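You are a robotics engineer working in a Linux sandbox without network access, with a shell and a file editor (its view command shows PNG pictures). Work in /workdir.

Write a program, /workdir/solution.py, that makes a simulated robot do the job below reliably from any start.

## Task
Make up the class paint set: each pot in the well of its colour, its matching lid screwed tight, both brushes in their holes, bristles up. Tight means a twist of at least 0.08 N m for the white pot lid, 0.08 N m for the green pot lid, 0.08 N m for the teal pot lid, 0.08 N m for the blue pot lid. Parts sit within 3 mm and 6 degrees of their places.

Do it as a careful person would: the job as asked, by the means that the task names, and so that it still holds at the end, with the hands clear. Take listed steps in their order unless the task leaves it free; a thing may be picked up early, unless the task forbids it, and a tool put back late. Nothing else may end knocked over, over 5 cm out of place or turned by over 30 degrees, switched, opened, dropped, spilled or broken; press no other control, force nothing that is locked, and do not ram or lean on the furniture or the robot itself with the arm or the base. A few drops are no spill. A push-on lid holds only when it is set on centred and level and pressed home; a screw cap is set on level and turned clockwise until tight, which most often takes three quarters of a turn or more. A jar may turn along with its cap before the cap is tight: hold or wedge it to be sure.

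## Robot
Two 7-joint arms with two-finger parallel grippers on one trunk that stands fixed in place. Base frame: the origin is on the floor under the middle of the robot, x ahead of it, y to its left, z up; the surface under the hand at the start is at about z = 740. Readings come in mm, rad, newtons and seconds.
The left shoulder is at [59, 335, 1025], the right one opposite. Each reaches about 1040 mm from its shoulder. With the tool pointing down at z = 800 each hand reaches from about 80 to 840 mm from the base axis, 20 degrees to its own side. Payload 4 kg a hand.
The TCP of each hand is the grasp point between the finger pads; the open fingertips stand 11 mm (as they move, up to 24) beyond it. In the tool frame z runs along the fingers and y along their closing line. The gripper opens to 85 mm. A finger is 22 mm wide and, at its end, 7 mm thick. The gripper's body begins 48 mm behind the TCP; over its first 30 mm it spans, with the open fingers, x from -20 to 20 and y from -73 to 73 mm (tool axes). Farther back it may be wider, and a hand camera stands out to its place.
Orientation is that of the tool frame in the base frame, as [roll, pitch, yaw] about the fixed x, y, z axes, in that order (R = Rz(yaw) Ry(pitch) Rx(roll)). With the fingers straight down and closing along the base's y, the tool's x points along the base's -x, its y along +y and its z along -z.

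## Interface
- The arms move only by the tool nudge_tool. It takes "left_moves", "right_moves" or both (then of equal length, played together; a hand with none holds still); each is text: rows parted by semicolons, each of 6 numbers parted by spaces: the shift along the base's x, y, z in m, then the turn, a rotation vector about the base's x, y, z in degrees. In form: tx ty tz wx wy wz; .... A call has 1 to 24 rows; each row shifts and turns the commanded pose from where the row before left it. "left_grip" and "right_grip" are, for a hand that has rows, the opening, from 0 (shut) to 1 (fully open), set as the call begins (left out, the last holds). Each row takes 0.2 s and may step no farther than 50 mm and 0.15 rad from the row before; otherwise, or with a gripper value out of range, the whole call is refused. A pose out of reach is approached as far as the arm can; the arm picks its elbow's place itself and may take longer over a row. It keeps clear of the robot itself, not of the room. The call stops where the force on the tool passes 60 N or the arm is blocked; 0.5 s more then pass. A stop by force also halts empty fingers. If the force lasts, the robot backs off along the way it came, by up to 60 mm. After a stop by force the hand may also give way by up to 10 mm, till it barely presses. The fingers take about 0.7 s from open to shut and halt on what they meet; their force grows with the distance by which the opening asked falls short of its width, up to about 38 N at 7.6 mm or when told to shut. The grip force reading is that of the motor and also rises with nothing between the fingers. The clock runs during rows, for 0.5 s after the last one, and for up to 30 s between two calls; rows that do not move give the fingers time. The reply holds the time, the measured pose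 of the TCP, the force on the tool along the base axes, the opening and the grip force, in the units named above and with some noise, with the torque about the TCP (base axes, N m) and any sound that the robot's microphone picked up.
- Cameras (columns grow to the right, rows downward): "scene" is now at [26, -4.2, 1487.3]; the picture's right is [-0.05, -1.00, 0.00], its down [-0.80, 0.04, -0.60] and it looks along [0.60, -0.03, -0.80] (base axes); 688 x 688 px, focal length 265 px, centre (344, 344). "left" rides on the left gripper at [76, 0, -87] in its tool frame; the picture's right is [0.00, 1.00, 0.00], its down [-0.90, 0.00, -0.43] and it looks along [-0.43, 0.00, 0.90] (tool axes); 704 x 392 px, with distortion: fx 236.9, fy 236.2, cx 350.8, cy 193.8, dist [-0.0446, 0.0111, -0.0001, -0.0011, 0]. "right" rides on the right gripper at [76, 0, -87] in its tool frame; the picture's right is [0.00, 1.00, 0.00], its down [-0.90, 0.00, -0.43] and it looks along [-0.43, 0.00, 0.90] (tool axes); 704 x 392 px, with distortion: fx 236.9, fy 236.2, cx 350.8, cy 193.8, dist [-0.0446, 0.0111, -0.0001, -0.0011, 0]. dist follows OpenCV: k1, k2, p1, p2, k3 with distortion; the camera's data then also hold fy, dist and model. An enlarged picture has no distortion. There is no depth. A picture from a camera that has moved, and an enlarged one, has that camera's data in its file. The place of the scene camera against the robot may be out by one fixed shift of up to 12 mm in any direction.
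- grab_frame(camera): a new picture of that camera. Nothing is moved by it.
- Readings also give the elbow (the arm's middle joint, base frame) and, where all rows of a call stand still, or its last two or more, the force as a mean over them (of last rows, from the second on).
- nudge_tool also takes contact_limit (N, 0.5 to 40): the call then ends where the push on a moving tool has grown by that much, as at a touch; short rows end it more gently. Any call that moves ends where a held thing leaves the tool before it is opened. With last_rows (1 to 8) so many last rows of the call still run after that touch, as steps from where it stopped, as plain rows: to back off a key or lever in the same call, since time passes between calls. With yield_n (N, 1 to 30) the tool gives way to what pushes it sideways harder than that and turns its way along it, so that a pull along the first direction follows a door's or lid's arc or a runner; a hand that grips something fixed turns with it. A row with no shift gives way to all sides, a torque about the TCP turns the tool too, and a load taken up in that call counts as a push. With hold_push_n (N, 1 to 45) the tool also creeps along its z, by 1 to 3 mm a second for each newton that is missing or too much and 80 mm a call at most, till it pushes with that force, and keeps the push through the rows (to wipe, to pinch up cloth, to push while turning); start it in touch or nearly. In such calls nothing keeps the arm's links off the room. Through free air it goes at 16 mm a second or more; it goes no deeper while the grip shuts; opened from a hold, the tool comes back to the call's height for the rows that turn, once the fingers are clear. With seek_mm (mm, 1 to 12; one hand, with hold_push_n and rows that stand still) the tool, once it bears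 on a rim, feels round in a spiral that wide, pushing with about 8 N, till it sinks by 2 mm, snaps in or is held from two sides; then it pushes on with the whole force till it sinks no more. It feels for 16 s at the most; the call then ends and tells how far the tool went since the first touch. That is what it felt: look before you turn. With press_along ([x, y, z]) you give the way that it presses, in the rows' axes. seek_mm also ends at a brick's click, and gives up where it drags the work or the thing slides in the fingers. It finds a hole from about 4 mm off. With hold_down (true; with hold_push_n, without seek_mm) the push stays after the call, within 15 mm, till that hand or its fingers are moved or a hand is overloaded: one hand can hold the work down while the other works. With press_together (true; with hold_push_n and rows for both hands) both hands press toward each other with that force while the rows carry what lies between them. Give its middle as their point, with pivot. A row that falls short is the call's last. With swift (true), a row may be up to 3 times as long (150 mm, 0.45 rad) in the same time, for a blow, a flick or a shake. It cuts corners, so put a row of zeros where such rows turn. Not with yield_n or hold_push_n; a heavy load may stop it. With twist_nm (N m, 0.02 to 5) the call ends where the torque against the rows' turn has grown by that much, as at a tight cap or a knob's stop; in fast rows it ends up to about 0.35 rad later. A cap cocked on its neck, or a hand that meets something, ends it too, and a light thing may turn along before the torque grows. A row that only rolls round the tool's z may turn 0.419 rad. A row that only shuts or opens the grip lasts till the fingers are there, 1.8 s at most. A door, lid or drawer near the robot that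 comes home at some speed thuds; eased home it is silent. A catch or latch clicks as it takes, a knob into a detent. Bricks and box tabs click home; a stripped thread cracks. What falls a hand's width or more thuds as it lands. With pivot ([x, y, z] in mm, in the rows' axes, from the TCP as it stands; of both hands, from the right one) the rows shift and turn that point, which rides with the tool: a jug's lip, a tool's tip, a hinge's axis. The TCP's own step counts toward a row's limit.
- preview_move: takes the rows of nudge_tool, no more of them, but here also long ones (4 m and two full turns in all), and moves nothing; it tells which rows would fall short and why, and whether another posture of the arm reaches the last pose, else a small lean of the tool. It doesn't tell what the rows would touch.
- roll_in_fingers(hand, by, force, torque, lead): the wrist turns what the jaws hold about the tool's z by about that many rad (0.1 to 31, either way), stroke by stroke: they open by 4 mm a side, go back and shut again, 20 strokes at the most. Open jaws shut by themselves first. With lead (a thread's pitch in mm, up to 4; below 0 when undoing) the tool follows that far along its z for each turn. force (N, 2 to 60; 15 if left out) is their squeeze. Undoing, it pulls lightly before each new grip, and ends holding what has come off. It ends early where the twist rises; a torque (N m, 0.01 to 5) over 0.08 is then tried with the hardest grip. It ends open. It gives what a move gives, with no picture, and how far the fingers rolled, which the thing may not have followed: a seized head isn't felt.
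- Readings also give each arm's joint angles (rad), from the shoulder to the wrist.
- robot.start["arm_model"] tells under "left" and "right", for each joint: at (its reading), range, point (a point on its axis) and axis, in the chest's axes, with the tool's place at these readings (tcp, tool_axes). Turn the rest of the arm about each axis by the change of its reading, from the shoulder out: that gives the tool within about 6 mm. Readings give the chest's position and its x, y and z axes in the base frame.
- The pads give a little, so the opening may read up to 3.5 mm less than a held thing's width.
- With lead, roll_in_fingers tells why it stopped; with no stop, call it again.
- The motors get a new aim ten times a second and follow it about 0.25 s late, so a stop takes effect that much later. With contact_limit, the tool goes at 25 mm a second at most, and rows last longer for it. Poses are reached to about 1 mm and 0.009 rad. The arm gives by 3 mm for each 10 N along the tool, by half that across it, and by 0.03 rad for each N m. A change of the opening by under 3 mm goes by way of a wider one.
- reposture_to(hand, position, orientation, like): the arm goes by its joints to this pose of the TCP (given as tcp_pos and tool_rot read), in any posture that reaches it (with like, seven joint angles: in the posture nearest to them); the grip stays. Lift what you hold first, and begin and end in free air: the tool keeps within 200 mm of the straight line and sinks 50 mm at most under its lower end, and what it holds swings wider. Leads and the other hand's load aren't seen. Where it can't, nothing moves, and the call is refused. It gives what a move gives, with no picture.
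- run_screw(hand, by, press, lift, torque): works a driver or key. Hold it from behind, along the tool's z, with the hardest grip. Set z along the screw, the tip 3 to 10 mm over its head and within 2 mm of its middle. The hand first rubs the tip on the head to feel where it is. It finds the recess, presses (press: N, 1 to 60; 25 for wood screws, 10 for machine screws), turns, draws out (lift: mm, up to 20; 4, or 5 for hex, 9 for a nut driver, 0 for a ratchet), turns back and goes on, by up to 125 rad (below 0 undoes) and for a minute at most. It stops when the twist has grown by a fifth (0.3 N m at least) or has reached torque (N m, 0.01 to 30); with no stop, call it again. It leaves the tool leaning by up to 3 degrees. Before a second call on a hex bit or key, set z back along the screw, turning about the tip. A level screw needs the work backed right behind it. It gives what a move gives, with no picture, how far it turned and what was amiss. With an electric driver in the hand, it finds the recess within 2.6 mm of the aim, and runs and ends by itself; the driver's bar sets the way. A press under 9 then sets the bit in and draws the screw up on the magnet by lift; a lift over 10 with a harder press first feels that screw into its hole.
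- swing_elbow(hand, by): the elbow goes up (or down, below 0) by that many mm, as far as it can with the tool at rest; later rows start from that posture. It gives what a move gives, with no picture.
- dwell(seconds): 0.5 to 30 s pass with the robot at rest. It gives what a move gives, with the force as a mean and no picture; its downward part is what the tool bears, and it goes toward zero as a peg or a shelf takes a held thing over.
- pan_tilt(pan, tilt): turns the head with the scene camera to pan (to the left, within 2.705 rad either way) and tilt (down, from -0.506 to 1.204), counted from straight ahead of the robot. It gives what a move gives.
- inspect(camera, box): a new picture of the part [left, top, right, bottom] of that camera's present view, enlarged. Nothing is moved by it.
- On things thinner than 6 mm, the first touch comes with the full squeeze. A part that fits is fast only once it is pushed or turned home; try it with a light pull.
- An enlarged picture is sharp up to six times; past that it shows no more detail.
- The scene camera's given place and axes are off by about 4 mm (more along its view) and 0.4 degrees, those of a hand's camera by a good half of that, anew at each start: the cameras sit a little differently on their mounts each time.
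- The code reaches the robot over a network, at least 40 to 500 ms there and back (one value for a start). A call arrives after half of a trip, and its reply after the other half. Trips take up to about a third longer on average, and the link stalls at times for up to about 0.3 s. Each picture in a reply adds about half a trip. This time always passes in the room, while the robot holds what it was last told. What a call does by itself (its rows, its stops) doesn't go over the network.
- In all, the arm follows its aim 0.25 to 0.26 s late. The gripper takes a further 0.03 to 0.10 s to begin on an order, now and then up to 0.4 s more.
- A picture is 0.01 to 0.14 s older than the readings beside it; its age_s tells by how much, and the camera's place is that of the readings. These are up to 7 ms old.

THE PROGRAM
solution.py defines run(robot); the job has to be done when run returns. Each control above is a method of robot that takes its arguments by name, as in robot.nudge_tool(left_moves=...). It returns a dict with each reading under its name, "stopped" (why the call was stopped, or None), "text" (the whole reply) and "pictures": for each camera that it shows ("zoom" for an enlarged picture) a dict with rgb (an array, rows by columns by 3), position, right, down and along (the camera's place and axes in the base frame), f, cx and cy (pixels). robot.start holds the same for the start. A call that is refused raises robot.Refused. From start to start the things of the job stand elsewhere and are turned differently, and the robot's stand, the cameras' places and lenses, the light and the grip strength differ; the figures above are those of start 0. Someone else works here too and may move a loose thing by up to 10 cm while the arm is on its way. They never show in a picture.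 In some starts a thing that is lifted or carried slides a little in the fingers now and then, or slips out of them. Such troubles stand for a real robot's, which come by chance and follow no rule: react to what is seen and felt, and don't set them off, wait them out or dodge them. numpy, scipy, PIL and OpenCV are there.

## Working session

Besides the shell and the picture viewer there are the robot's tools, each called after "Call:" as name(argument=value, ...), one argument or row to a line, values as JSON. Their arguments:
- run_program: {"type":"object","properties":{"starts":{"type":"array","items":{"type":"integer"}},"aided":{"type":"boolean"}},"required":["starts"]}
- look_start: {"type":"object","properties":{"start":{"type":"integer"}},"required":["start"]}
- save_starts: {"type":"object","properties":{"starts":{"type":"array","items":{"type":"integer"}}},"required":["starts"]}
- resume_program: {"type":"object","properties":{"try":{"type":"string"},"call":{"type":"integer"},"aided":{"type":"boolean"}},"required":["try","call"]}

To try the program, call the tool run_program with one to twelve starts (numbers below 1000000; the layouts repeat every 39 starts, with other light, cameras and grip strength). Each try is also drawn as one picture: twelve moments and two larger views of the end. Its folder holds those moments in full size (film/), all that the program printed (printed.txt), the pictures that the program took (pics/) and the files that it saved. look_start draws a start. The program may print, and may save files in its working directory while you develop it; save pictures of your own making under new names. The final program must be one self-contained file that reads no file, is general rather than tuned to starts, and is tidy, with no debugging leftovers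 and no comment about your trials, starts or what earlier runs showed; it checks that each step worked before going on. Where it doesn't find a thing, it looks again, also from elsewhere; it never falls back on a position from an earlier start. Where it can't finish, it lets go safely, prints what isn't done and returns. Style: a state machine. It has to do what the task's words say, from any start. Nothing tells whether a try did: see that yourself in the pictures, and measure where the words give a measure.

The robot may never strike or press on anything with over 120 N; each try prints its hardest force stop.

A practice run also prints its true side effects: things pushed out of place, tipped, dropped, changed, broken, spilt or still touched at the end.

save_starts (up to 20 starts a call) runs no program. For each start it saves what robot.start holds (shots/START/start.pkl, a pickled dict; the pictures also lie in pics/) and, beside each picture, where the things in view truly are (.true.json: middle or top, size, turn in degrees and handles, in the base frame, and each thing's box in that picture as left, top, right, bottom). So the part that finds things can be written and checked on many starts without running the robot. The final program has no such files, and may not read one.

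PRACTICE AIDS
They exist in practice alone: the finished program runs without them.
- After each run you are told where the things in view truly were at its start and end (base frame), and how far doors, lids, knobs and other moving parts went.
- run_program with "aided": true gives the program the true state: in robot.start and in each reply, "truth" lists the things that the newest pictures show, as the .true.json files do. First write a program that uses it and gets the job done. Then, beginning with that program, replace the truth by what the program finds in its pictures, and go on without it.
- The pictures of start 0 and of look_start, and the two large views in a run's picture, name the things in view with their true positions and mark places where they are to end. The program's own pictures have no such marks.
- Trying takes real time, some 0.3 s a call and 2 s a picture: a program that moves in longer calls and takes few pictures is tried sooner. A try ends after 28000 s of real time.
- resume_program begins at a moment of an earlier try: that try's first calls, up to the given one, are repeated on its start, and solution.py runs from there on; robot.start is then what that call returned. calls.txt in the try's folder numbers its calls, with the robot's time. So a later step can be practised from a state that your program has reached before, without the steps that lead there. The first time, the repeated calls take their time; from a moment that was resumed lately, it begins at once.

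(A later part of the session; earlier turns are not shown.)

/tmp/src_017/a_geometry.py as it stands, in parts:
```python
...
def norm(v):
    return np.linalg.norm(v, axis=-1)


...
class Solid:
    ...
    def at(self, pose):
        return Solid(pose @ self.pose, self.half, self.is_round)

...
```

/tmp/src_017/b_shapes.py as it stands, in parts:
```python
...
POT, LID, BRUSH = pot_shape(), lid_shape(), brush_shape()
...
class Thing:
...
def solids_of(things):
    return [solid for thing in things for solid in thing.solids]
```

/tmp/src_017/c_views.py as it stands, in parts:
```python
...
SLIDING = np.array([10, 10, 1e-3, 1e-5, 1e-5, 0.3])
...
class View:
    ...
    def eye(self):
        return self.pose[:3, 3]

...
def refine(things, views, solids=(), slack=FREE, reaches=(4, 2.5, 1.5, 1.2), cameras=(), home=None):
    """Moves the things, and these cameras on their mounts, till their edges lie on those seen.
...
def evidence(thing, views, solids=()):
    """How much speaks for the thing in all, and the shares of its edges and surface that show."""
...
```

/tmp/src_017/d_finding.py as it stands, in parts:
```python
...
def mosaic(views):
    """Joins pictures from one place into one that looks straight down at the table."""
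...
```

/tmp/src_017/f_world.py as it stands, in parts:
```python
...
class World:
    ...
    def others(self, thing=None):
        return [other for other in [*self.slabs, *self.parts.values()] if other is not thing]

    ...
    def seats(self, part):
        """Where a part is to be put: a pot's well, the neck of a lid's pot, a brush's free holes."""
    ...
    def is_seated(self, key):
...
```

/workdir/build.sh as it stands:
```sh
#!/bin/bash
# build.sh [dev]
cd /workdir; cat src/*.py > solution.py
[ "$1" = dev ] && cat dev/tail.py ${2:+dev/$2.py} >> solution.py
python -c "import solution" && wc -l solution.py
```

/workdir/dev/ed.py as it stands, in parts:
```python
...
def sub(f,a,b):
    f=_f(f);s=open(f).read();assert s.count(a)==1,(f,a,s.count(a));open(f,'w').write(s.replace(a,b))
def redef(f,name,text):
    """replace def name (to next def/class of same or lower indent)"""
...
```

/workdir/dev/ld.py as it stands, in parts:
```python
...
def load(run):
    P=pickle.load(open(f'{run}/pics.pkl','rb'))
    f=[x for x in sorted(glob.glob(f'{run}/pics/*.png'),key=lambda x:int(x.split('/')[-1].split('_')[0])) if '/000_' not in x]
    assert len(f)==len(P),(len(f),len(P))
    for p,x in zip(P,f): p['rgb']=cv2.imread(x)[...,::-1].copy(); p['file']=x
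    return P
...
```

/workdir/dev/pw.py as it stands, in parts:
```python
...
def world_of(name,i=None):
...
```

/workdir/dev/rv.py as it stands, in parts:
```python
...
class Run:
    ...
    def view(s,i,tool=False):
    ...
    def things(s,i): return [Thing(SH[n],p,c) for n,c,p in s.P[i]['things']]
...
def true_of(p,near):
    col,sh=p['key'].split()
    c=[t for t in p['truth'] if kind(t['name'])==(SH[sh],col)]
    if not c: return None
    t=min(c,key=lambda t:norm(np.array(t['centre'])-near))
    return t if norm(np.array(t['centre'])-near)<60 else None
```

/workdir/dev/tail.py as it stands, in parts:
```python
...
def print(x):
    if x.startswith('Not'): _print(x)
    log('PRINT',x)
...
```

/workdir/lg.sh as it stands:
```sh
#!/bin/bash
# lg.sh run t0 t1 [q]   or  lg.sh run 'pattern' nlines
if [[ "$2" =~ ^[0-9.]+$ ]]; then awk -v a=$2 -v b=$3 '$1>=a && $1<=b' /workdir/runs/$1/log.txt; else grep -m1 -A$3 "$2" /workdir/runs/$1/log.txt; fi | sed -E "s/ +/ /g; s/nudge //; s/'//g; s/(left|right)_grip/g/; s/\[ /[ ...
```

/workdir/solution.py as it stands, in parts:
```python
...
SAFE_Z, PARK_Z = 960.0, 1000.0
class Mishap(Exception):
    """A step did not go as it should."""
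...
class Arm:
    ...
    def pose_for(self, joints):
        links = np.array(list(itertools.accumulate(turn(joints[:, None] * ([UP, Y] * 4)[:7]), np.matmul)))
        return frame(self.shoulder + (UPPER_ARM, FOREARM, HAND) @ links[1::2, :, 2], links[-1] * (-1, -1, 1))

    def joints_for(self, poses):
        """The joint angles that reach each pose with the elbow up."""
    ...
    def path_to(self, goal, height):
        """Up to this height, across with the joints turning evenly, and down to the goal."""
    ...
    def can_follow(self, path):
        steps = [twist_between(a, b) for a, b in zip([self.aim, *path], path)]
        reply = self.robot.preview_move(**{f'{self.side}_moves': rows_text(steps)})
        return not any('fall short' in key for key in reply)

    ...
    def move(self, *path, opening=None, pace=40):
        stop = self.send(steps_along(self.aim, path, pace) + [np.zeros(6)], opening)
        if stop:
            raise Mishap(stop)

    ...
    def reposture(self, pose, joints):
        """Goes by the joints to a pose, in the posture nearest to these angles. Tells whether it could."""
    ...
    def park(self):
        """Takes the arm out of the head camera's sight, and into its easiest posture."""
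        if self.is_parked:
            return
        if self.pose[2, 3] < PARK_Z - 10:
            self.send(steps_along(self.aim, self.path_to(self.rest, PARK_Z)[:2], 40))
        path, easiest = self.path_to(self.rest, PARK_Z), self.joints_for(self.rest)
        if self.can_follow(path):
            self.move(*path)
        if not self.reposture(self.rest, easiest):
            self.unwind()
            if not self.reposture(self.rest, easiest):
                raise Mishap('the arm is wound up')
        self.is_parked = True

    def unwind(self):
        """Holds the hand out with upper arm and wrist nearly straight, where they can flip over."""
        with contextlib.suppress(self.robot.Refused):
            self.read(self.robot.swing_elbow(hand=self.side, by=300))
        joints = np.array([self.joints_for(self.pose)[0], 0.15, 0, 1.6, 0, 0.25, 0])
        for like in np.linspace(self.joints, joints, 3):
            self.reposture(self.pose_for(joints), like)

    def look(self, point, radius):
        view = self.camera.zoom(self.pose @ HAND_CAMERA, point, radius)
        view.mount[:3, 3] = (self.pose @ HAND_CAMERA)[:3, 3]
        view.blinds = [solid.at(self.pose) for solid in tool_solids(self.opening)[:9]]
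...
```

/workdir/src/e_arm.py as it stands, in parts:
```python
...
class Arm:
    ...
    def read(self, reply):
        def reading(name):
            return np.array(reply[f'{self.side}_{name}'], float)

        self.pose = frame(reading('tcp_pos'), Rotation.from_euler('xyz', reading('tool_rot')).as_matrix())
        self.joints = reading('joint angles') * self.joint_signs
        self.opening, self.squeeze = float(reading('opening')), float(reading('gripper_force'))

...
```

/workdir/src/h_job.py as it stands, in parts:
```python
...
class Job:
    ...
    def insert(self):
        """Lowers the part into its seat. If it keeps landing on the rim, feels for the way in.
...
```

```bash
cd /workdir && W=260 ./lg.sh 017_start53 328 380 q | sed -E 's/F \[[^]]*\] Mz [^ ]+ //' | head -60
```

```text
 328.1 #178 r [320.1 -87.1 1001.1] op 85.3 0.0 q [0.3 0.2 -0.6 1.8 0.1 1.2 -0.1] 
 333.4 #180 r [397.1 -499.9 1000.] op 85.3 0.1 q [-0.4 0.2 0.1 1.8 -0. 1.2 0.] 
 334.5 #181 r repos [399.7 -499.5 1000.3] op 85.3 0.1 q [-0.5 0.2 0. 1.8 -0. 1.2 0.] 
 341.6 #183 l [367.6 -116. 903.9] op 45.0 0.1 q [-1.5 -0.7 -2.4 2.4 0.1 -0.8 -0.6] 
 343.5 #184 l [368.1 -117.6 790.2] op 45.0 0.2 q [-1.6 -1.1 -2.5 2.3 -0.1 -1.1 -0.6] 
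 345.5 #186 l {g: 0.53} [368.2 -118.9 790.6] op 45.0 0.2 q [-1.6 -1.1 -2.5 2.3 -0.1 -1.1 -0.6] 
 348.2 #187 l {cl: 4} [397. -146.4 768.1] op 45.0 0.2 q [-1.7 -1.2 -2.5 2.2 -0.1 -1. -0.6] 
 348.2 approach fix [0.27 -0.17 -0.] err [1.4 -0.3 0.1 0.2 0.1 0.] tool z [0.62 -0.61 -0.5] w 36
 349.9 #188 l {g: 0.0} [396.7 -146.2 768.5] op 36.3 42.3 q [-1.7 -1.2 -2.5 2.2 -0.1 -1.1 -0.7] 
 351.6 #189 l [396.4 -145.5 792.7] op 36.3 42.0 q [-1.7 -1.1 -2.5 2.2 -0. -1. -0.6] 
 351.6 STATE carry teal pot pic 58
 351.6 in hand [0. 0.2 0.2 -0. -0.8 0.]
 360.1 #193 l [516.5 -26.9 880.9] op 36.3 41.7 q [-1.8 -1.5 -1.3 2.1 1. -1.7 0.3] 
 362.5 #194 l [536.1 -6.4 831.4] op 36.3 41.7 q [-1.7 -1.7 -1.1 1.8 1.3 -1.6 0.4] 
 362.5 STATE insert teal pot pic 60
 362.5 in hand SLID [-3.5 0. 3.2 -0.2 -2.5 -0.1]
 362.5 STATE carry teal pot pic 62
 362.5 in hand [-0. 0. 0.1 -0. -0.1 -0.]
 362.5 PREVIEW left hand would fall short row 7, 8, 9 (row 7: joint 3, 7 at its end (1 is at the shoulder); short by 4.0 mm and 0.908 rad; another posture of the arm reaches the last pose)
 362.5 PRINT carry, teal pot: the arm cannot get there
 362.5 STATE recover teal pot pic 64
 368.1 #200 l {g: 0.0} [536.2 -6.4 831.6] op 36.3 41.7 q [-1.7 -1.7 -1.1 1.8 1.3 -1.6 0.4] 
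 368.1 STATE survey teal pot pic 64
 370.4 #201 l [536.8 -6.5 1003.4] op 36.3 41.9 q [-1.8 -1.4 -0.9 1.6 1.5 -1.7 0.4] 
 370.4 PREVIEW left hand would fall short row 3, 4, 5, 6, 7, 8, 9 (row 3: joint 4 at its end (1 is at the shoulder); short by 20.0 mm and 0.175 rad; another posture of the arm reaches the last pose)
 370.4 REFUSED reposture_to it found no way there; nothing moved
 370.4 PRINT survey, teal pot: it found no way there; nothing moved
 370.4 STATE recover teal pot pic 64
 372.5 #204 l {g: 0.0} [536.6 -6.7 1002.9] op 36.3 42.1 q [-1.8 -1.4 -0.9 1.6 1.5 -1.7 0.4] 
 372.5 STATE survey teal pot pic 64
 372.5 PREVIEW left hand would fall short row 3, 4, 5, 6, 7, 8, 9 (row 3: joint 4 at its end (1 is at the shoulder); short by 19.0 mm and 0.175 rad; another posture of the arm reaches the last pose)
 372.5 REFUSED reposture_to it found no way there; nothing moved
 372.5 PRINT survey, teal pot: it found no way there; nothing moved
 372.5 STATE recover teal pot pic 64
 374.6 #207 l {g: 0.0} [536.4 -6.8 1002.8] op 36.3 42.2 q [-1.8 -1.4 -0.9 1.6 1.5 -1.7 0.4] 
 374.6 STATE survey teal pot pic 64
 374.6 PREVIEW left hand would fall short row 3, 4, 5, 6, 7, 8, 9 (row 3: joint 4 at its end (1 is at the shoulder); short by 19.0 mm and 0.175 rad; another posture of the arm reaches the last pose)
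 374.6 REFUSED reposture_to it found no way there; nothing moved
 374.6 PRINT survey, teal pot: it found no way there; nothing moved
 374.6 STATE recover teal pot pic 64
 376.7 #210 l {g: 0.0} [536.4 -6.8 1002.8] op 36.3 41.8 q [-1.8 -1.4 -0.9 1.6 1.5 -1.7 0.4] 
 376.7 STATE survey teal pot pic 64
 376.7 PREVIEW left hand would fall short row 3, 4, 5, 6, 7, 8, 9 (row 3: joint 4 at its end (1 is at the shoulder); short by 19.0 mm and 0.175 rad; another posture of the arm reaches the last pose)
 376.7 REFUSED reposture_to it found no way there; nothing moved
 376.7 PRINT survey, teal pot: it found no way there; nothing moved
 376.7 STATE recover teal pot pic 64
 378.8 #213 l {g: 0.0} [536.4 -6.8 1002.8] op 36.3 42.3 q [-1.8 -1.4 -0.9 1.6 1.5 -1.7 0.4] 
 378.8 STATE survey teal pot pic 64
 378.8 PREVIEW left hand would fall short row 3, 4, 5, 6, 7, 8, 9 (row 3: joint 4 at its end (1 is at the shoulder); short by 19.0 mm and 0.175 rad; another posture of the arm reaches the last pose)
 378.8 REFUSED reposture_to it found no way there; nothing moved
 378.8 PRINT survey, teal pot: it found no way there; nothing moved
 378.8 STATE recover teal pot pic 64
```

```bash
cd /workdir && cat dev/ed.py && python - <<'E'
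import pickle,glob
s=pickle.load(open(sorted(glob.glob('shots/*/start.pkl'))[0],'rb'))
for side in ('left','right'):
    m=s['arm_model'][side]
    print([j['range'] for j in m['joints']] if 'joints' in m else m.keys())
import sys
sys.path.insert(0,'dev')
from ed import *
redef('e','unwind','''    def unwind(self):
        """Brings the joints toward their angles at rest, a few at a time, till the way there is free."""
        easiest, chance = self.joints_for(self.rest), np.random.default_rng(0)
        for _ in range(80):
            if self.reposture(self.rest, easiest):
                return
            joints = self.joints + np.clip(easiest - self.joints, -0.8, 0.8) * chance.integers(2, size=7)
            if self.pose_for(joints)[2, 3] > PARK_Z:
                self.reposture(self.pose_for(joints), joints)
        raise Mishap('the arm is wound up')
''')
sub('e','''        path, easiest = self.path_to(self.rest, PARK_Z), self.joints_for(self.rest)
        if self.can_follow(path):
            self.move(*path)
        if not self.reposture(self.rest, easiest):
            self.unwind()
            if not self.reposture(self.rest, easiest):
                raise Mishap('the arm is wound up')
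''','''        path = self.path_to(self.rest, PARK_Z)
        if self.can_follow(path):
            self.move(*path)
        self.unwind()
''')
E
cat > dev/unw.py <<'E'
Camera=lambda *a:None
def run(robot):
    np.set_printoptions(precision=1,suppress=True)
    class R:
        start=robot.start;Refused=robot.Refused
        def __getattr__(s,n): return getattr(robot,n)
        def reposture_to(s,**k):
            try: r=robot.reposture_to(**k)
            except robot.Refused as e:
                if k['position'][0]!=480: print('no',np.array(k['like']),str(e)[:40])
                raise
            print('ok',np.array(k['like']),np.array(r['left_joint angles']),np.array(r['left_tcp_pos']),r['time_s'],r['left_opening']);return r
    a=Arm(R(),'left');a.park()
E
cat src/a_* src/b_* src/c_* src/e_* dev/unw.py > solution.py; python -c "import solution"
```

```text
import glob
def _f(k): return glob.glob(f'/workdir/src/{k}*.py')[0] if len(k)==1 else k
def sub(f,a,b):
    f=_f(f);s=open(f).read();assert s.count(a)==1,(f,a,s.count(a));open(f,'w').write(s.replace(a,b))
def redef(f,name,text):
    """replace def name (to next def/class of same or lower indent)"""
    import re
    f=_f(f);L=open(f).read().split('\n')
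    I=[i for i,l in enumerate(L) if re.match(r'\s*(def|class) '+name+r'\b',l)];assert len(I)==1,(name,I)
    i=I[0];ind=len(L[i])-len(L[i].lstrip());j=i+1
    while j<len(L) and (not L[j].strip() or len(L[j])-len(L[j].lstrip())>ind): j+=1
    k=j
    while not L[k-1].strip(): k-=1
    L[i:(k if text.strip() else j)]=text.strip('\n').split('\n') if text.strip() else [];open(f,'w').write('\n'.join(L))
dict_keys(['at', 'range', 'point', 'axis', 'slides', 'tcp', 'tool_axes'])
dict_keys(['at', 'range', 'point', 'axis', 'slides', 'tcp', 'tool_axes'])
```

Call:
resume_program(
  try="017_start53",
  call=201,
)

```text
start 53: the program ran to its end; ended at 398 s after 14 calls; force stops 0; side effects: set pot teal is still touched; picture: runs/021_start53/film.png
truly, at the start (base frame, mm): paint pot holder middle [578.0, -24.0, 754.0], turned 172.0 degrees; white enamel pot middle [478.0, 349.0, 772.0], turned 129.0 degrees; green enamel pot middle [685.0, 158.0, 766.0], turned 171.0 degrees; teal enamel pot middle [456.0, 311.0, 758.0], turned -126.0 degrees; blue enamel pot middle [564.0, 404.0, 778.0], turned 36.0 degrees; chubby yellow brush middle [657.0, -329.0, 821.0], turned -98.0 degrees; chubby yellow brush middle [666.0, -260.0, 821.0], turned -98.0 degrees; white pot lid middle [485.0, -418.0, 746.0], turned 90.0 degrees; green pot lid middle [623.0, -150.0, 746.0], turned 70.0 degrees; teal pot lid middle [517.0, -237.0, 764.0], turned 146.0 degrees; blue pot lid middle [613.0, 111.0, 746.0], turned -33.0 degrees; pot board middle [608.0, 305.0, 746.0], turned -90.0 degrees; lid board middle [582.0, -289.0, 749.0], turned -98.0 degrees
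truly, at the end (base frame, mm): paint pot holder middle [578.0, -24.0, 754.0], turned 172.0 degrees; white enamel pot middle [678.0, -26.0, 778.0], turned 173.0 degrees; green enamel pot middle [613.0, -17.0, 778.0], turned 172.0 degrees; teal enamel pot middle [479.0, 509.0, 974.0], turned -67.0 degrees; blue enamel pot middle [482.0, 1.0, 778.0], turned -8.0 degrees; chubby yellow brush middle [657.0, -329.0, 821.0], turned -98.0 degrees; chubby yellow brush middle [666.0, -260.0, 821.0], turned -98.0 degrees; white pot lid middle [485.0, -418.0, 746.0], turned 90.0 degrees; green pot lid middle [623.0, -150.0, 746.0], turned 70.0 degrees; teal pot lid middle [517.0, -237.0, 764.0], turned 146.0 degrees; blue pot lid middle [613.0, 111.0, 746.0], turned -33.0 degrees; pot board middle [608.0, 305.0, 746.0], turned -90.0 degrees; lid board middle [582.0, -289.0, 749.0], turned -98.0 degrees
ok [-1.  -0.6 -0.1  1.6  1.5 -1.7  0.4] [-0.9 -0.6 -0.1  1.6  1.6 -1.7  0.4] [ 310.8  100.4 1502.8] 376.7 36.3
ok [-0.9 -0.6  0.   1.5  0.8 -0.9  0. ] [-0.9 -0.6  0.   1.5  0.8 -0.9  0. ] [ 237.9  283.8 1817.4] 380.6 36.3
no [-0.4  0.2  0.   1.5  0.  -0.1  0. ] it found no way there; nothing moved
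no [-0.4  0.2  0.   1.5  0.  -0.1  0. ] it found no way there; nothing moved
no [-0.4  0.2  0.   1.5  0.8 -0.1  0. ] it found no way there; nothing moved
ok [-0.4 -0.6  0.   1.5  0.8 -0.9  0. ] [-0.4 -0.6  0.   1.5  0.8 -0.8  0. ] [ 195.3  206.9 1818.2] 385.7 36.3
ok [-0.4  0.4  0.   1.5  0.   1.2  0. ] [-0.4  0.4 -0.   1.5  0.   1.2  0. ] [479.5 509.8 999.7] 398.1 36.3
```

```bash
cd /workdir && python - <<'E'
import pickle,numpy as np
P=pickle.load(open('runs/017_start62/pics.pkl','rb'))
last=None
for i,p in enumerate(P):
    for t in p['truth'] or []:
        if 'holder' in t['name']:
            c=(tuple(np.round(t['middle'],0)),round(t.get('turn',t.get('turn_deg',0))))
            if c!=last: print(i,p['t'],p['state'],p['key'],c,p['things'][0][2][:3,3].round(1) if p['things'] else '')
            last=c
E
grep -n "seek_mm\|slab moved\|PRINT" runs/017_start62/log.txt | cut -c1-140 | head -30
```

```text
67: 177.6 PRINT pick, white pot: it has moved
218: 516.7   #261 l nudge {'seek_mm': 3, 'hold_push_n': 6, 'press_along': [0, 0, -1]} [655.5 -59.8 795.5] F [ 3.3 -4.9  5.6] Mz -0.12 op 35.
226: 530.4  slab moved wood holder [-4.5  0.1  0.  -0.  -0.  -1.4]
365: 863.8 PRINT carry, blue lid: right hand out of reach, approached as far as the arm can
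415: 984.2   #489 l nudge {'seek_mm': 3, 'hold_push_n': 6, 'press_along': [0, 0, -1]} [644.  -68.9 823.5] F [-5.3  1.2  7.1] Mz -0.06 op 34.
439:1030.0 PRINT insert, blue lid: the holder has moved
446:1042.8  slab moved wood holder [-3.2 -1.6  0.   0.  -0.  -1.6]
457:1063.9 PRINT carry, blue lid: stopped in row 10 (right hand): the force on the tool passed its limit at 74 N (the readings are from afte
472:1090.8 PRINT put_down, blue lid: stopped in row 2 (right hand): the force on the tool passed its limit at 70 N (the readings are from af
487:1117.8 PRINT put_down, blue lid: stopped in row 2 (right hand): the force on the tool passed its limit at 78 N (the readings are from af
502:1144.8 PRINT put_down, blue lid: stopped in row 2 (right hand): the force on the tool passed its limit at 70 N (the readings are from af
517:1172.1 PRINT put_down, blue lid: stopped in row 2 (right hand): the force on the tool passed its limit at 83 N (the readings are from af
532:1199.0 PRINT put_down, blue lid: stopped in row 2 (right hand): the force on the tool passed its limit at 69 N (the readings are from af
547:1225.7 PRINT put_down, blue lid: stopped in row 2 (right hand): the force on the tool passed its limit at 86 N (the readings are from af
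562:1251.9 PRINT put_down, blue lid: stopped in row 2 (right hand): the force on the tool passed its limit at 75 N (the readings are from af
577:1278.1 PRINT put_down, blue lid: stopped in row 2 (right hand): the force on the tool passed its limit at 70 N (the readings are from af
592:1304.6 PRINT put_down, blue lid: stopped in row 2 (right hand): the force on the tool passed its limit at 87 N (the readings are from af
625:1385.9 PRINT pick, blue pot: it has moved
641:1421.0 PRINT pick, blue pot: it has moved
660:1459.0 PRINT pick, blue pot: the arm cannot get there
702:1539.6 PRINT pick, blue pot: no grip clears the things round it
712:1561.8 PRINT measure, blue lid: it is not where it seemed to be
753:1653.3 PRINT pick, blue pot: it has movedTraceback (most recent call last):
  File "<stdin>", line 7, in <module>
KeyError: 'middle'
```

```bash
cd /workdir && python - <<'E'
import pickle,numpy as np
P=pickle.load(open('runs/017_start62/pics.pkl','rb'))
last=None
print(P[0]['truth'][0])
for i,p in enumerate(P):
    for t in p['truth'] or []:
        if 'holder' in t['name']:
            c=[np.round(v).tolist() for k,v in t.items() if 'middle' in k or 'turn' in k]
            if c!=last: print(i,p['t'],p['state'],p['key'],c,p['things'][0][2][:3,3].round(1) if p['things'] else '')
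            last=c
E
./lg.sh 017_start62 490 531; ./lg.sh 017_start62 840 1064 | grep -v "STATE carry\|in hand \[" | cut -c1-130
```

```text
{'name': 'paint pot holder', 'centre': [649.0, 25.0, 754.0], 'size': [280.0, 130.0, 28.0], 'yaw': -72.0, 'tilt': 0, 'foot_top_z': [740.0, 768.0]}
0 21.7 set_up the table [] 
 490.7 #252 l [662.7 -60.5 815.6] F [-0.7 -0.6 0.2] Mz 0.0 op 35.7 34.0 
 492.7 #253 l {cl: 3} [662.9 -60.4 808.7] F [0.2 -0.1 -0.7] Mz 0.0 op 35.7 34.1 STOP 5: the force on the tool changed by as much as was asked; the com
 494.6 #254 l [663.1 -60.8 829.5] F [0.4 -0.3 -0.4] Mz 0.02 op 35.7 33.9 
 494.6 in hand [-0.1 -0.2 -0.1 0. -0. 0.1]
 494.6 holder seen [0. -0.1 0.2 -0. -0. 0.] target [663.34 -60.45 795.52] tool z [0.19 -0.61 -0.77]
 498.9 #258 l [663. -60.8 824.] F [-0.4 0.9 -0.9] Mz 0.0 op 35.7 34.2 
 500.2 #259 l [663.5 -60.3 815.8] F [0.7 -0.6 -0.2] Mz -0.01 op 35.7 34.2 
 502.5 #260 l {cl: 3} [663.3 -60.4 808.8] F [-0.8 0.8 -0.7] Mz -0.04 op 35.7 34.4 STOP 6: the force on the tool changed by as much as was asked; the c
 516.7 #261 l {seek_mm: 3} [655.5 -59.8 795.5] F [3.3 -4.9 5.6] Mz -0.12 op 35.7 34.9 the left tool went since the first touch: [-8.1, 0.6, 0.0]
 516.7 STATE release blue pot pic 82
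 519.2 #262 l {g: 0.53} [655.5 -59.8 795.5] F [0.6 0.5 0.1] Mz -0.02 op 44.7 0.1 
 521.2 #263 l [644.4 -28.5 823.6] F [-0.9 -0.1 -0.1] Mz 0.01 op 44.7 0.0 
 521.2 STATE survey blue pot pic 82
 523.5 #264 l [644.1 -28.6 996.8] F [1.1 -0.4 0.7] Mz 0.0 op 44.7 0.1 
 529.1 #266 l [399.2 501. 998.6] F [0.2 0.6 -0.6] Mz -0.01 op 45.3 0.0 
 530.4 #267 l repos [399.8 499.9 999.8] F [0.1 0.1 -0.7] Mz 0.05 op 44.9 0.1 
 530.4 slab moved wood holder [-4.5 0.1 0. -0. -0. -1.4]
 530.4 STATE measure white lid pic 85
 840.8 #420 r [606.4 -433.5 907.] F [0.6 -0.6 0.2] Mz 0.04 op 43.7 0.0 
 842.8 #421 r [606. -433.9 798.6] F [0. -0.1 0.2] Mz 0.01 op 43.7 0.0 
 844.9 #423 r {g: 0.51} [604.5 -433.2 799.5] F [-0.1 0.4 0.2] Mz 0.03 op 43.7 0.1 
 847.7 #424 r {cl: 4} [621.3 -413.5 769.1] F [-0.5 0.4 0.9] Mz 0.0 op 43.7 0.0 
 847.7 approach fix [-0.7 0.22 -0.] err [-0.8 1.3 0.6 -0.3 0.2 0.1] tool z [0.45 0.46 -0.77] w 34
 849.5 #425 r {g: 0.0} [621.7 -414.4 769.5] F [-0.2 0.1 0.9] Mz 0.01 op 33.1 34.8 
 851.2 #426 r [622.3 -414.3 794.] F [-0.9 -0.7 0.] Mz 0.02 op 33.1 34.8 
 863.8 #430 r [399.1 17.3 820.2] F [-0.2 -0.6 0.1] Mz -0.01 op 33.1 35.0 right hand out of reach, approached as far as the arm can
 863.8 PRINT carry, blue lid: right hand out of reach, approached as far as the arm can
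 863.8 STATE recover blue lid pic 122
 865.1 #431 r {g: 0.0} [399.3 17.6 820.2] F [0.3 0. 0.2] Mz 0.0 op 33.1 34.8 
 865.1 STATE survey blue lid pic 122
 867.4 #432 r [398.8 17.5 1000.9] F [-0.4 -0.3 0.6] Mz 0.02 op 33.1 34.6 
 872.9 #434 r [400.7 -498.9 1001.] F [-0.7 -0.4 -0.4] Mz -0.03 op 33.1 35.0 
 875.7 #435 r repos [400.3 -500.1 1000.3] F [0.7 -0.2 0.8] Mz -0.01 op 33.1 34.7 
 887.3 #442 r [406.2 55. 852.8] F [0.1 -0.2 -0.3] Mz 0.03 op 33.1 34.8 
 890.5 #443 r [409. 255.4 782.] F [0.4 -0.1 -0.2] Mz 0.0 op 33.1 34.9 
 890.5 STATE put_down blue lid pic 127
 893.9 #446 r [409.4 256.8 772.4] F [-0.5 -0.3 -0.1] Mz -0.02 op 33.1 34.4 
 896.4 #447 r {cl: 2.5} [409.4 257. 765.3] F [-0.3 -0.3 0.9] Mz -0.01 op 33.1 34.9 STOP 7: the force on the tool changed by as muc
 896.4 STATE release blue lid pic 129
 897.9 #448 r {g: 0.51} [409.2 257.1 765.3] F [0. -0.4 0.9] Mz -0.02 op 43.1 0.0 
 899.9 #449 r [409.1 226.8 790.9] F [0.1 0.3 0.1] Mz 0.0 op 43.1 0.2 
 899.9 STATE survey blue lid pic 129
 902.1 #450 r [408.8 226.4 1000.5] F [1. -0.5 -0.3] Mz 0.02 op 43.1 0.1 
 908.6 #452 r [401.1 -464.9 999.8] F [1.1 0.1 0.2] Mz -0.01 op 43.1 0.1 
 910.4 #453 r [400.4 -501.1 999.1] F [-0.4 0.4 0.] Mz 0.02 op 43.1 0.1 
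 913.6 #454 r repos [399.8 -499.5 999.6] F [0. 0. -0.2] Mz 0.01 op 43.1 0.1 
 913.6 STATE measure blue lid pic 132
 920.2 #459 l [371.8 392.1 960.3] F [-0.2 0. 0.] Mz -0.01 op 42.8 0.0 
 924.4 #462 l [348.1 232.3 959.7] F [0.4 0. 0.2] Mz -0.02 op 42.8 0.0 
 924.4 measured blue lid [405.32 280.8 755.78] [-0.01 1. 0.02]
 924.4 STATE pick blue lid pic 134
 931.8 #465 l [403. 323.1 800.8] F [-0.3 1. 0.8] Mz 0.04 op 42.8 0.1 
 933.8 #467 l {g: 0.51} [404.6 324.4 801.2] F [-0.6 0.3 -0.3] Mz 0.0 op 42.8 0.1 
 936.7 #468 l {cl: 4} [405.1 298.2 770.] F [-0.1 -0.1 -0.3] Mz 0.02 op 42.8 0.1 
 936.7 approach fix [0. 1.34 -0.] err [0.1 -0.2 -0.1 -0.1 -0.1 0.1] tool z [0.02 -0.64 -0.77] w 34
 938.4 #469 l {g: 0.0} [405.3 298.4 770.3] F [0.3 -0.2 -1.] Mz 0.0 op 34.2 34.6 
 940.3 #470 l [405.7 297.4 795.] F [0.7 -0.4 -1.3] Mz 0.02 op 34.2 35.0 
 948.7 #474 l [649.1 -66.2 860.5] F [0. 1.1 -0.3] Mz -0.03 op 34.2 35.0 
 950.3 #475 l [648.7 -66.3 847.1] F [0.8 0.8 -0.1] Mz 0.01 op 34.2 34.8 
 950.3 STATE insert blue lid pic 137
 950.3 holder seen [0.8 -0.8 -1.6 0. 0. 0.8] target [649.94 -67.6 820.03] tool z [0.67 -0.37 -0.65]
 954.2 #479 l [650. -67.4 836.7] F [-0.1 0.6 -0.4] Mz -0.01 op 34.2 34.8 
 955.7 #480 l [650. -67.4 830.4] F [-0.5 -0.5 0.8] Mz -0.01 op 34.2 34.9 
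 957.3 #481 l {cl: 3} [650.3 -67.8 828.1] F [-0.9 0.2 0.3] Mz -0.02 op 34.2 35.1 STOP 4: the force on the tool changed by as much 
 959.0 #482 l [650.3 -67.2 843.3] F [0.2 1. 0.6] Mz 0.0 op 34.2 35.1 
 959.0 holder seen [0. -0.4 -0.7 0. 0. 0.2] target [649.23 -67.17 820.96] tool z [0.67 -0.37 -0.65]
 963.0 #486 l [649.6 -66.8 838.5] F [0.9 0. -0.1] Mz 0.01 op 34.2 34.8 
 964.4 #487 l [648.8 -67.6 831.3] F [0.7 -0.1 -0.6] Mz 0.01 op 34.2 35.1 
 966.6 #488 l {cl: 3} [649. -67.4 823.5] F [0.3 0.8 0.1] Mz -0.01 op 34.2 34.8 STOP 7: the force on the tool changed by as much as
 984.2 #489 l {seek_mm: 3} [644. -68.9 823.5] F [-5.3 1.2 7.1] Mz -0.06 op 34.2 35.1 the left tool went since the first touch: [-5
 984.2 STATE release blue lid pic 143
 986.8 #490 l {g: 0.51} [643.8 -68.5 823.6] F [-0.4 0. 0.7] Mz 0.01 op 42.8 0.0 
 988.8 #491 l [618.2 -52.2 844.5] F [0.4 0. -0.4] Mz 0.0 op 42.8 0.1 
 988.8 STATE measure blue lid pic 143
 993.9 #493 l [650.9 1.5 957.3] F [0.4 -0.7 0.2] Mz 0.02 op 42.8 0.0 
 998.0 #496 l [560.4 -131.7 958.9] F [0.1 0.2 -1.] Mz -0.01 op 42.8 0.1 
 998.0 measured blue lid [654.85 -74.9 804.82] [0.01 -0. 1.]
 998.0 STATE pick blue lid pic 145
1000.7 #498 l [560. -132. 999.4] F [-0.4 0.7 -0.1] Mz 0.01 op 42.8 0.1 
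1007.1 #500 l [401.5 500.2 999.1] F [-0.5 0.1 0.] Mz 0.0 op 42.8 0.0 
1008.3 #501 l [401.5 500.1 999.2] F [-0.1 -0.9 0.4] Mz -0.02 op 42.8 0.2 
1010.5 #502 l repos [400.2 500.4 999.7] F [0.4 0.4 0.4] Mz -0.01 op 42.8 0.1 
1016.3 #504 r [654.5 -77.1 860.5] F [0.1 0.6 -0.2] Mz -0.01 op 43.1 0.1 
1018.5 #506 r {g: 0.51} [654.6 -75.8 862.] F [-0.5 -0.5 1.2] Mz -0.02 op 43.1 0.0 
1021.3 #507 r {cl: 4} [655.4 -75.9 820.7] F [1. -0.4 -0.3] Mz 0.0 op 43.1 0.0 
1021.3 approach fix [0.12 -0.61 0.] err [0.3 -0.4 -0.1 -0.2 0.1 -0.1] tool z [-0.01 0. -1.] w 34
1022.9 #508 r {g: 0.0} [655.2 -75.4 821.] F [0. -1.2 0.9] Mz 0.02 op 34.1 34.6 
1024.7 #509 r [655.2 -75.7 846.2] F [1.1 0.1 -0.7] Mz 0.01 op 34.1 35.4 
1030.0 #513 r [660.5 -72. 844.6] F [0.2 -0.5 -0.7] Mz 0.0 op 34.1 35.1 
1030.0 STATE insert blue lid pic 148
1030.0 PRINT insert, blue lid: the holder has moved
1030.0 STATE recover blue lid pic 151
1034.2 #517 r {g: 0.0} [660.6 -72. 844.8] F [0.1 0.4 -0.7] Mz 0.0 op 34.1 34.8 
1034.2 STATE survey blue lid pic 151
1036.0 #518 r [659.9 -72.1 999.6] F [0.1 0.2 -2.2] Mz -0.02 op 34.1 34.8 
1041.5 #520 r [399.7 -499.1 999.9] F [0.1 0.5 -0.8] Mz 0.0 op 34.1 34.7 
1042.8 #521 r repos [399.4 -500.3 999.6] F [0.3 0.2 -0.3] Mz -0.02 op 34.1 35.0 
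1042.8 slab moved wood holder [-3.2 -1.6 0. 0. -0. -1.6]
1042.8 missing blue pot
1054.9 #528 r [535. -77.2 803.6] F [-3.9 -3.8 36.6] Mz 0.02 op 33.5 34.6 
1056.1 #529 r [535.1 -77. 803.6] F [-2.7 -4.4 36.5] Mz 0.02 op 33.5 35.3 
1056.1 STATE put_down blue lid pic 156
1056.1 in hand SLID [-2.4 0.2 -3.6 -0.2 -4.4 -0.1]
1056.1 in hand SLID [1.9 0. -2.6 -0.1 5.1 -0.]
1063.9 #535 r [537.6 -74.9 803.1] F [-0.6 -0.4 2.3] Mz -0.03 op 33.5 34.7 STOP 10: the force on the tool passed its limit at 74 N 
1063.9 PRINT carry, blue lid: STOP 10: the force on the tool passed its limit at 74 N (the readings are from after the stop); the 
1063.9 STATE recover blue lid pic 160
```

```bash
cd /workdir && cat dev/pw.py dev/t22.py dev/t20.py; ls dev
```

```text
# offline world + planner harness
exec(open('dev/rv.py').read())
def world_of(name,i=None):
    r=Run(name);i=i if i is not None else 12
    W=World.__new__(World);th=r.things(i);W.slabs=th[:3];W.holder=th[0];W.ghosts=[];W.well_colours=COLOURS
    m=mosaic([r.view(k) for k in (9,10,11)]);W.backdrop=Backdrop(m,W.slabs);W.parts={};nb=0
    for t in th[3:]:
        k=(t.shape,t.colour)
        if t.shape is BRUSH: k=BRUSHES[nb];nb+=1
        W.parts[k]=t
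    rb=types.SimpleNamespace(start=pickle.load(open('shots/0/start.pkl','rb')))
    return r,W,[Arm(rb,x) for x in('left','right')]
def desc(arm,p):
    q=arm.joints_for(p);return f"{np.degrees(angle_between(p[:3,2],-UP)):.0f}"
def route(W,arms,part):
    out=[];p0=part.pose
    for n in range(5):
        pl=Planner(W,arms,part,[]);c,pk=pl.picking(part.pose)
        if pk is None: out.append('NOGRIP');break
        arm,hold,pose=pk;grip=inverse(part.pose)@pose
        try: goal=pl.destination(arm,hold,grip)
        except Mishap: out.append('NOROOM');break
        out.append(f"{arm.side[0]}{HOLDS[part.shape].index(hold)} c{c:.1f} t{np.degrees(angle_between(part.axis,UP)):.0f} {desc(arm,pose)}>{desc(arm,goal.pose@grip)}"+('' if goal.entry else f" @{goal.pose[:2,3].round()}"))
        part.pose=goal.pose
        if any(norm(g.pose[:3,3]-part.centre)<1 for g in W.seats(part)): part.pose=p0;return True,out
    part.pose=p0
    return False,out
# first overview seek against truth; all white fits
exec(open('dev/pw.py').read())
_l=locate;F=[]
def locate(*a): r=_l(*a);F.append(r);return r
for d in sorted(sum([glob.glob(f'runs/{a}*') for a in sys.argv[1:]],[])):
    if not os.path.exists(d+'/pics.pkl'): continue
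    try: r,W,arms=world_of(d[5:])
    except IndexError: continue
    W.parts={};F.clear();t0=time.time();W.seek(mosaic([r.view(k) for k in (9,10,11)]));tr={'truth':sum([r.P[k]['truth'] for k in (9,10,11)],[])};o=[]
    def err(s):
        t=true_of(dict(tr,key=str(s)),s.centre);return (norm(s.centre-t['centre']),abs(np.degrees(angle_between(s.axis,UP))-t['tilt'])) if t else (99,99)
    for k in POTS+LIDS+BRUSHES:
        if k not in W.parts: o.append('MISSING '+name_of(k));continue
        s=W.parts[k];e=err(s)
        if e[0]>9 or s.evidence.edges<(.8 if s.shape is BRUSH else .55): o.append(f'{s} {np.array(e).round()} {np.array(s.evidence)}')
    if any(s.shape is BRUSH for s in F): o.append('brush by sighting')
    if o: print(d[5:],f'{time.time()-t0:.0f}s',*o,flush=True)
# Monte Carlo: part at a random place close to slabs / other things
exec(open('dev/pw.py').read())
rng=np.random.default_rng(int(sys.argv[1]));shape=SH[sys.argv[2]];N=int(sys.argv[3]);runs=[d[5:] for d in sorted(glob.glob('runs/01[56]_start*'))];n=bad=0;T=[]
for name in rng.permutation(runs)[:N]:
    r,W,arms=world_of(name)
    for p in W.parts.values(): W.settle(p)
    if shape is not POT:
        for k in POTS+(LIDS if shape is BRUSH else []):
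            W.parts[k]=Thing(k[0],np.eye(4),k[1]);W.parts[k].pose=W.seats(W.parts[k])[0].pose
    for _ in range(3):
        part=rng.choice([p for p in W.parts.values() if p.shape is shape]);p0=part.pose
        while True:
            way=turn(UP*rng.uniform(0,7))@X
            R={POT:[axes(UP,way)]*3+[axes(way,UP)],LID:[axes(UP,way),DOWN,DOWN,np.eye(3)],BRUSH:[axes(UP,way)]*4}[shape][rng.integers(4)]
            part.pose=frame((rng.uniform(400,820),rng.uniform(-500,500),TABLE_Z-(shape.skin@R[2]).min()),R)
            g=W.gaps(part.skin,np.ones(len(shape.skin)),part)
            if len(g)>2 and 0<g[2:].min()<8 and g[1]>20: break
        t=time.time();ok,out=route(W,arms,part);n+=1;T.append(time.time()-t)
        if not ok or len(out)>3: bad+=not ok;print(name,part.centre.round(),part.axis,g.round(),' | '.join(out))
        part.pose=p0
print(shape.name,bad,'of',n,np.mean(T),max(T))
base0.py
cal10.pkl
cal14.pkl
cal20.pkl
cal21.pkl
cal27.pkl
cal29.pkl
cal31.pkl
cal34.pkl
cal35.pkl
cal36.pkl
cal7.pkl
collect.py
cs.py
ed.py
ld.py
lids.pkl
m0.py
pw.py
res.pkl
rv.py
show.py
t10.py
t11.py
t12.py
t13.py
t14.py
t15.py
t16.py
t17.py
t18.py
t19.py
t2.py
t20.py
t21.py
t22.py
t3.py
t4.py
t5.py
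t6.py
t7.py
t8.py
t9.py
t_cal.py
tail.py
tc.py
tr.py
unw.py
x1.py
x2.py
```

```bash
cd /workdir && cat dev/rv.py && cat > dev/t23.py <<'E'
# evidence of seated parts in head surveys: present vs absent
exec(open('dev/pw.py').read())
rows=[]
for d in sorted(sum([glob.glob(f'runs/{a}_*') for a in sys.argv[1:]],[])):
    if not os.path.exists(d+'/pics.pkl'): continue
    try: r,W,arms=world_of(d[5:])
    except IndexError: continue
    I=[i for i,p in enumerate(r.P) if p['state']=='survey' and p['cam']=='scene' and i+3<len(r.P)][::3]
    for i in I[:26:2]:
        th=r.things(i+3);W.slabs=th[:3];W.holder=th[0];W.parts={};nb=0
        for t in r.things(i)[3:]:
            k=(t.shape,t.colour)
            if t.shape is BRUSH: k=BRUSHES[nb];nb+=1
            W.parts[k]=t
        try: m=mosaic([r.view(i)])
        except Exception: break
        tr={'truth':sum([r.P[k]['truth'] for k in (i,i+1,i+2)],[])}
        for k in POTS+LIDS:
            old=W.parts.get(k);s=Thing(k[0],np.eye(4),k[1]);s.pose=W.seats(s)[0].pose
            t=true_of(dict(tr,key=str(s)),s.centre);here=bool(t) and norm(s.centre-t['centre'])<8
            if here and old is not None and W.is_seated(k): s=old
            elif here: continue
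            if not here and k in LIDS and not W.is_seated((POT,k[1])): continue
            W.parts[k]=s
            c,solids=s.at(s.pose),solids_of(W.others(s));refine([c],[m],solids,SLIDING);e=evidence(c,[m],solids)
            rows.append((d[5:],i,str(s),here,*e,norm(c.centre-s.centre)))
            if old is None: del W.parts[k]
            else: W.parts[k]=old
pickle.dump(rows,open('/tmp/t23.pkl','wb'))
for n in sorted({r[2] for r in rows}):
    for here in (1,0):
        a=np.array([r[5:] for r in rows if r[2]==n and r[3]==here]);q=(0,2,10,50) if here else (50,90,98,100)
        print(f'{n:10}',here,len(a),'edges',np.percentile(a[:,0],q),'surf',np.percentile(a[:,1],q),'move',np.percentile(a[:,2],(50,98,100)) if here else '')
E
./build.sh dev && time python dev/t23.py 015 016 017
```

```text
exec(open('dev/tc.py').read().split("if __name")[0])
import types
SH={s.name:s for s in (POT,LID,BRUSH,HOLDER,POT_BOARD,LID_BOARD)}
class Run:
    def __init__(s,name):
        s.dir=f'runs/{name}';s.P=pickle.load(open(f'{s.dir}/pics.pkl','rb'))
        f=[x for x in sorted(glob.glob(f'{s.dir}/pics/*.png'),key=lambda x:int(x.split('/')[-1].split('_')[0])) if '/000_' not in x]
        assert len(f)==len(s.P),(len(f),len(s.P))
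        s.f=f;import json
        st={'pictures':{}}
        for n in ('scene','left','right'):
            st['pictures'][n]=dict(json.load(open(f'{s.dir}/pics/000_{n}.json')),rgb=cv2.imread(f'{s.dir}/pics/000_{n}.png')[...,::-1])
        s.C={n:Camera(types.SimpleNamespace(start=st),n) for n in st['pictures']}
    def view(s,i,tool=False):
        p=dict(s.P[i],rgb=cv2.imread(s.f[i])[...,::-1])
        for c,e in zip(s.C.values(),p['errors']): c.error=e
        v=View.of(s.C[p['cam']],p)
        if p['cam']!='scene':
            v.mount[:3,3]=(p['tool']@HAND_CAMERA)[:3,3];v.blinds=tool_solids(p['opening'])[:9]
            if tool: v.mount=inverse(p['tool'])@v.mount
            else: v.blinds=[b.at(p['tool']) for b in v.blinds]
        return v
    def things(s,i): return [Thing(SH[n],p,c) for n,c,p in s.P[i]['things']]
    def inhand(s): return [i for i,p in enumerate(s.P[:-1]) if p['grip'] is not None and p['cam']!='scene' and s.P[i+1]['cam']=='scene' and s.P[i+1]['state']==p['state']]

def true_of(p,near):
    col,sh=p['key'].split()
    c=[t for t in p['truth'] if kind(t['name'])==(SH[sh],col)]
    if not c: return None
    t=min(c,key=lambda t:norm(np.array(t['centre'])-near))
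    return t if norm(np.array(t['centre'])-near)<60 else None
1768 solution.py
blue lid   1 107 edges [0.65 0.7  0.74 0.78] surf [0.93 0.93 0.93 0.94] move [0.41 1.29 2.95]
blue lid   0 81 edges [0.36 0.42 0.51 0.51] surf [0.22 0.24 0.28 0.34] move 
blue pot   1 188 edges [0.65 0.65 0.68 0.82] surf [0.62 0.63 0.66 0.76] move [0.42 1.6  1.96]
blue pot   0 83 edges [0.2  0.31 0.35 0.36] surf [0.15 0.19 0.2  0.2 ] move 
green lid  1 105 edges [0.69 0.69 0.71 0.8 ] surf [0.91 0.93 0.93 0.94] move [0.47 1.38 1.4 ]
green lid  0 93 edges [0.4  0.5  0.52 0.53] surf [0.23 0.25 0.25 0.26] move 
green pot  1 197 edges [0.64 0.71 0.73 0.81] surf [0.61 0.62 0.69 0.75] move [0.43 1.55 2.46]
green pot  0 74 edges [0.18 0.23 0.3  0.32] surf [0.14 0.19 0.2  0.21] move 
teal lid   1 97 edges [0.66 0.73 0.76 0.8 ] surf [0.9  0.93 0.93 0.94] move [0.35 1.2  1.33]
teal lid   0 112 edges [0.36 0.49 0.52 0.53] surf [0.23 0.26 0.27 0.29] move 
teal pot   1 209 edges [0.6  0.67 0.69 0.79] surf [0.6  0.64 0.68 0.76] move [0.62 1.56 1.8 ]
teal pot   0 60 edges [0.19 0.3  0.31 0.32] surf [0.13 0.19 0.2  0.21] move 
white lid  1 103 edges [0.76 0.78 0.8  0.84] surf [0.91 0.91 0.91 0.92] move [0.35 0.91 0.94]
white lid  0 94 edges [0.4  0.51 0.53 0.55] surf [0.7  0.73 0.73 0.74] move 
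white pot  1 197 edges [0.43 0.47 0.54 0.61] surf [0.38 0.52 0.62 0.72] move [1.7  3.03 3.43]
white pot  0 74 edges [0.19 0.31 0.35 0.36] surf [0.15 0.19 0.21 0.21] move 
real	2m54.121s
user	3m2.761s
sys	0m2.325s
```

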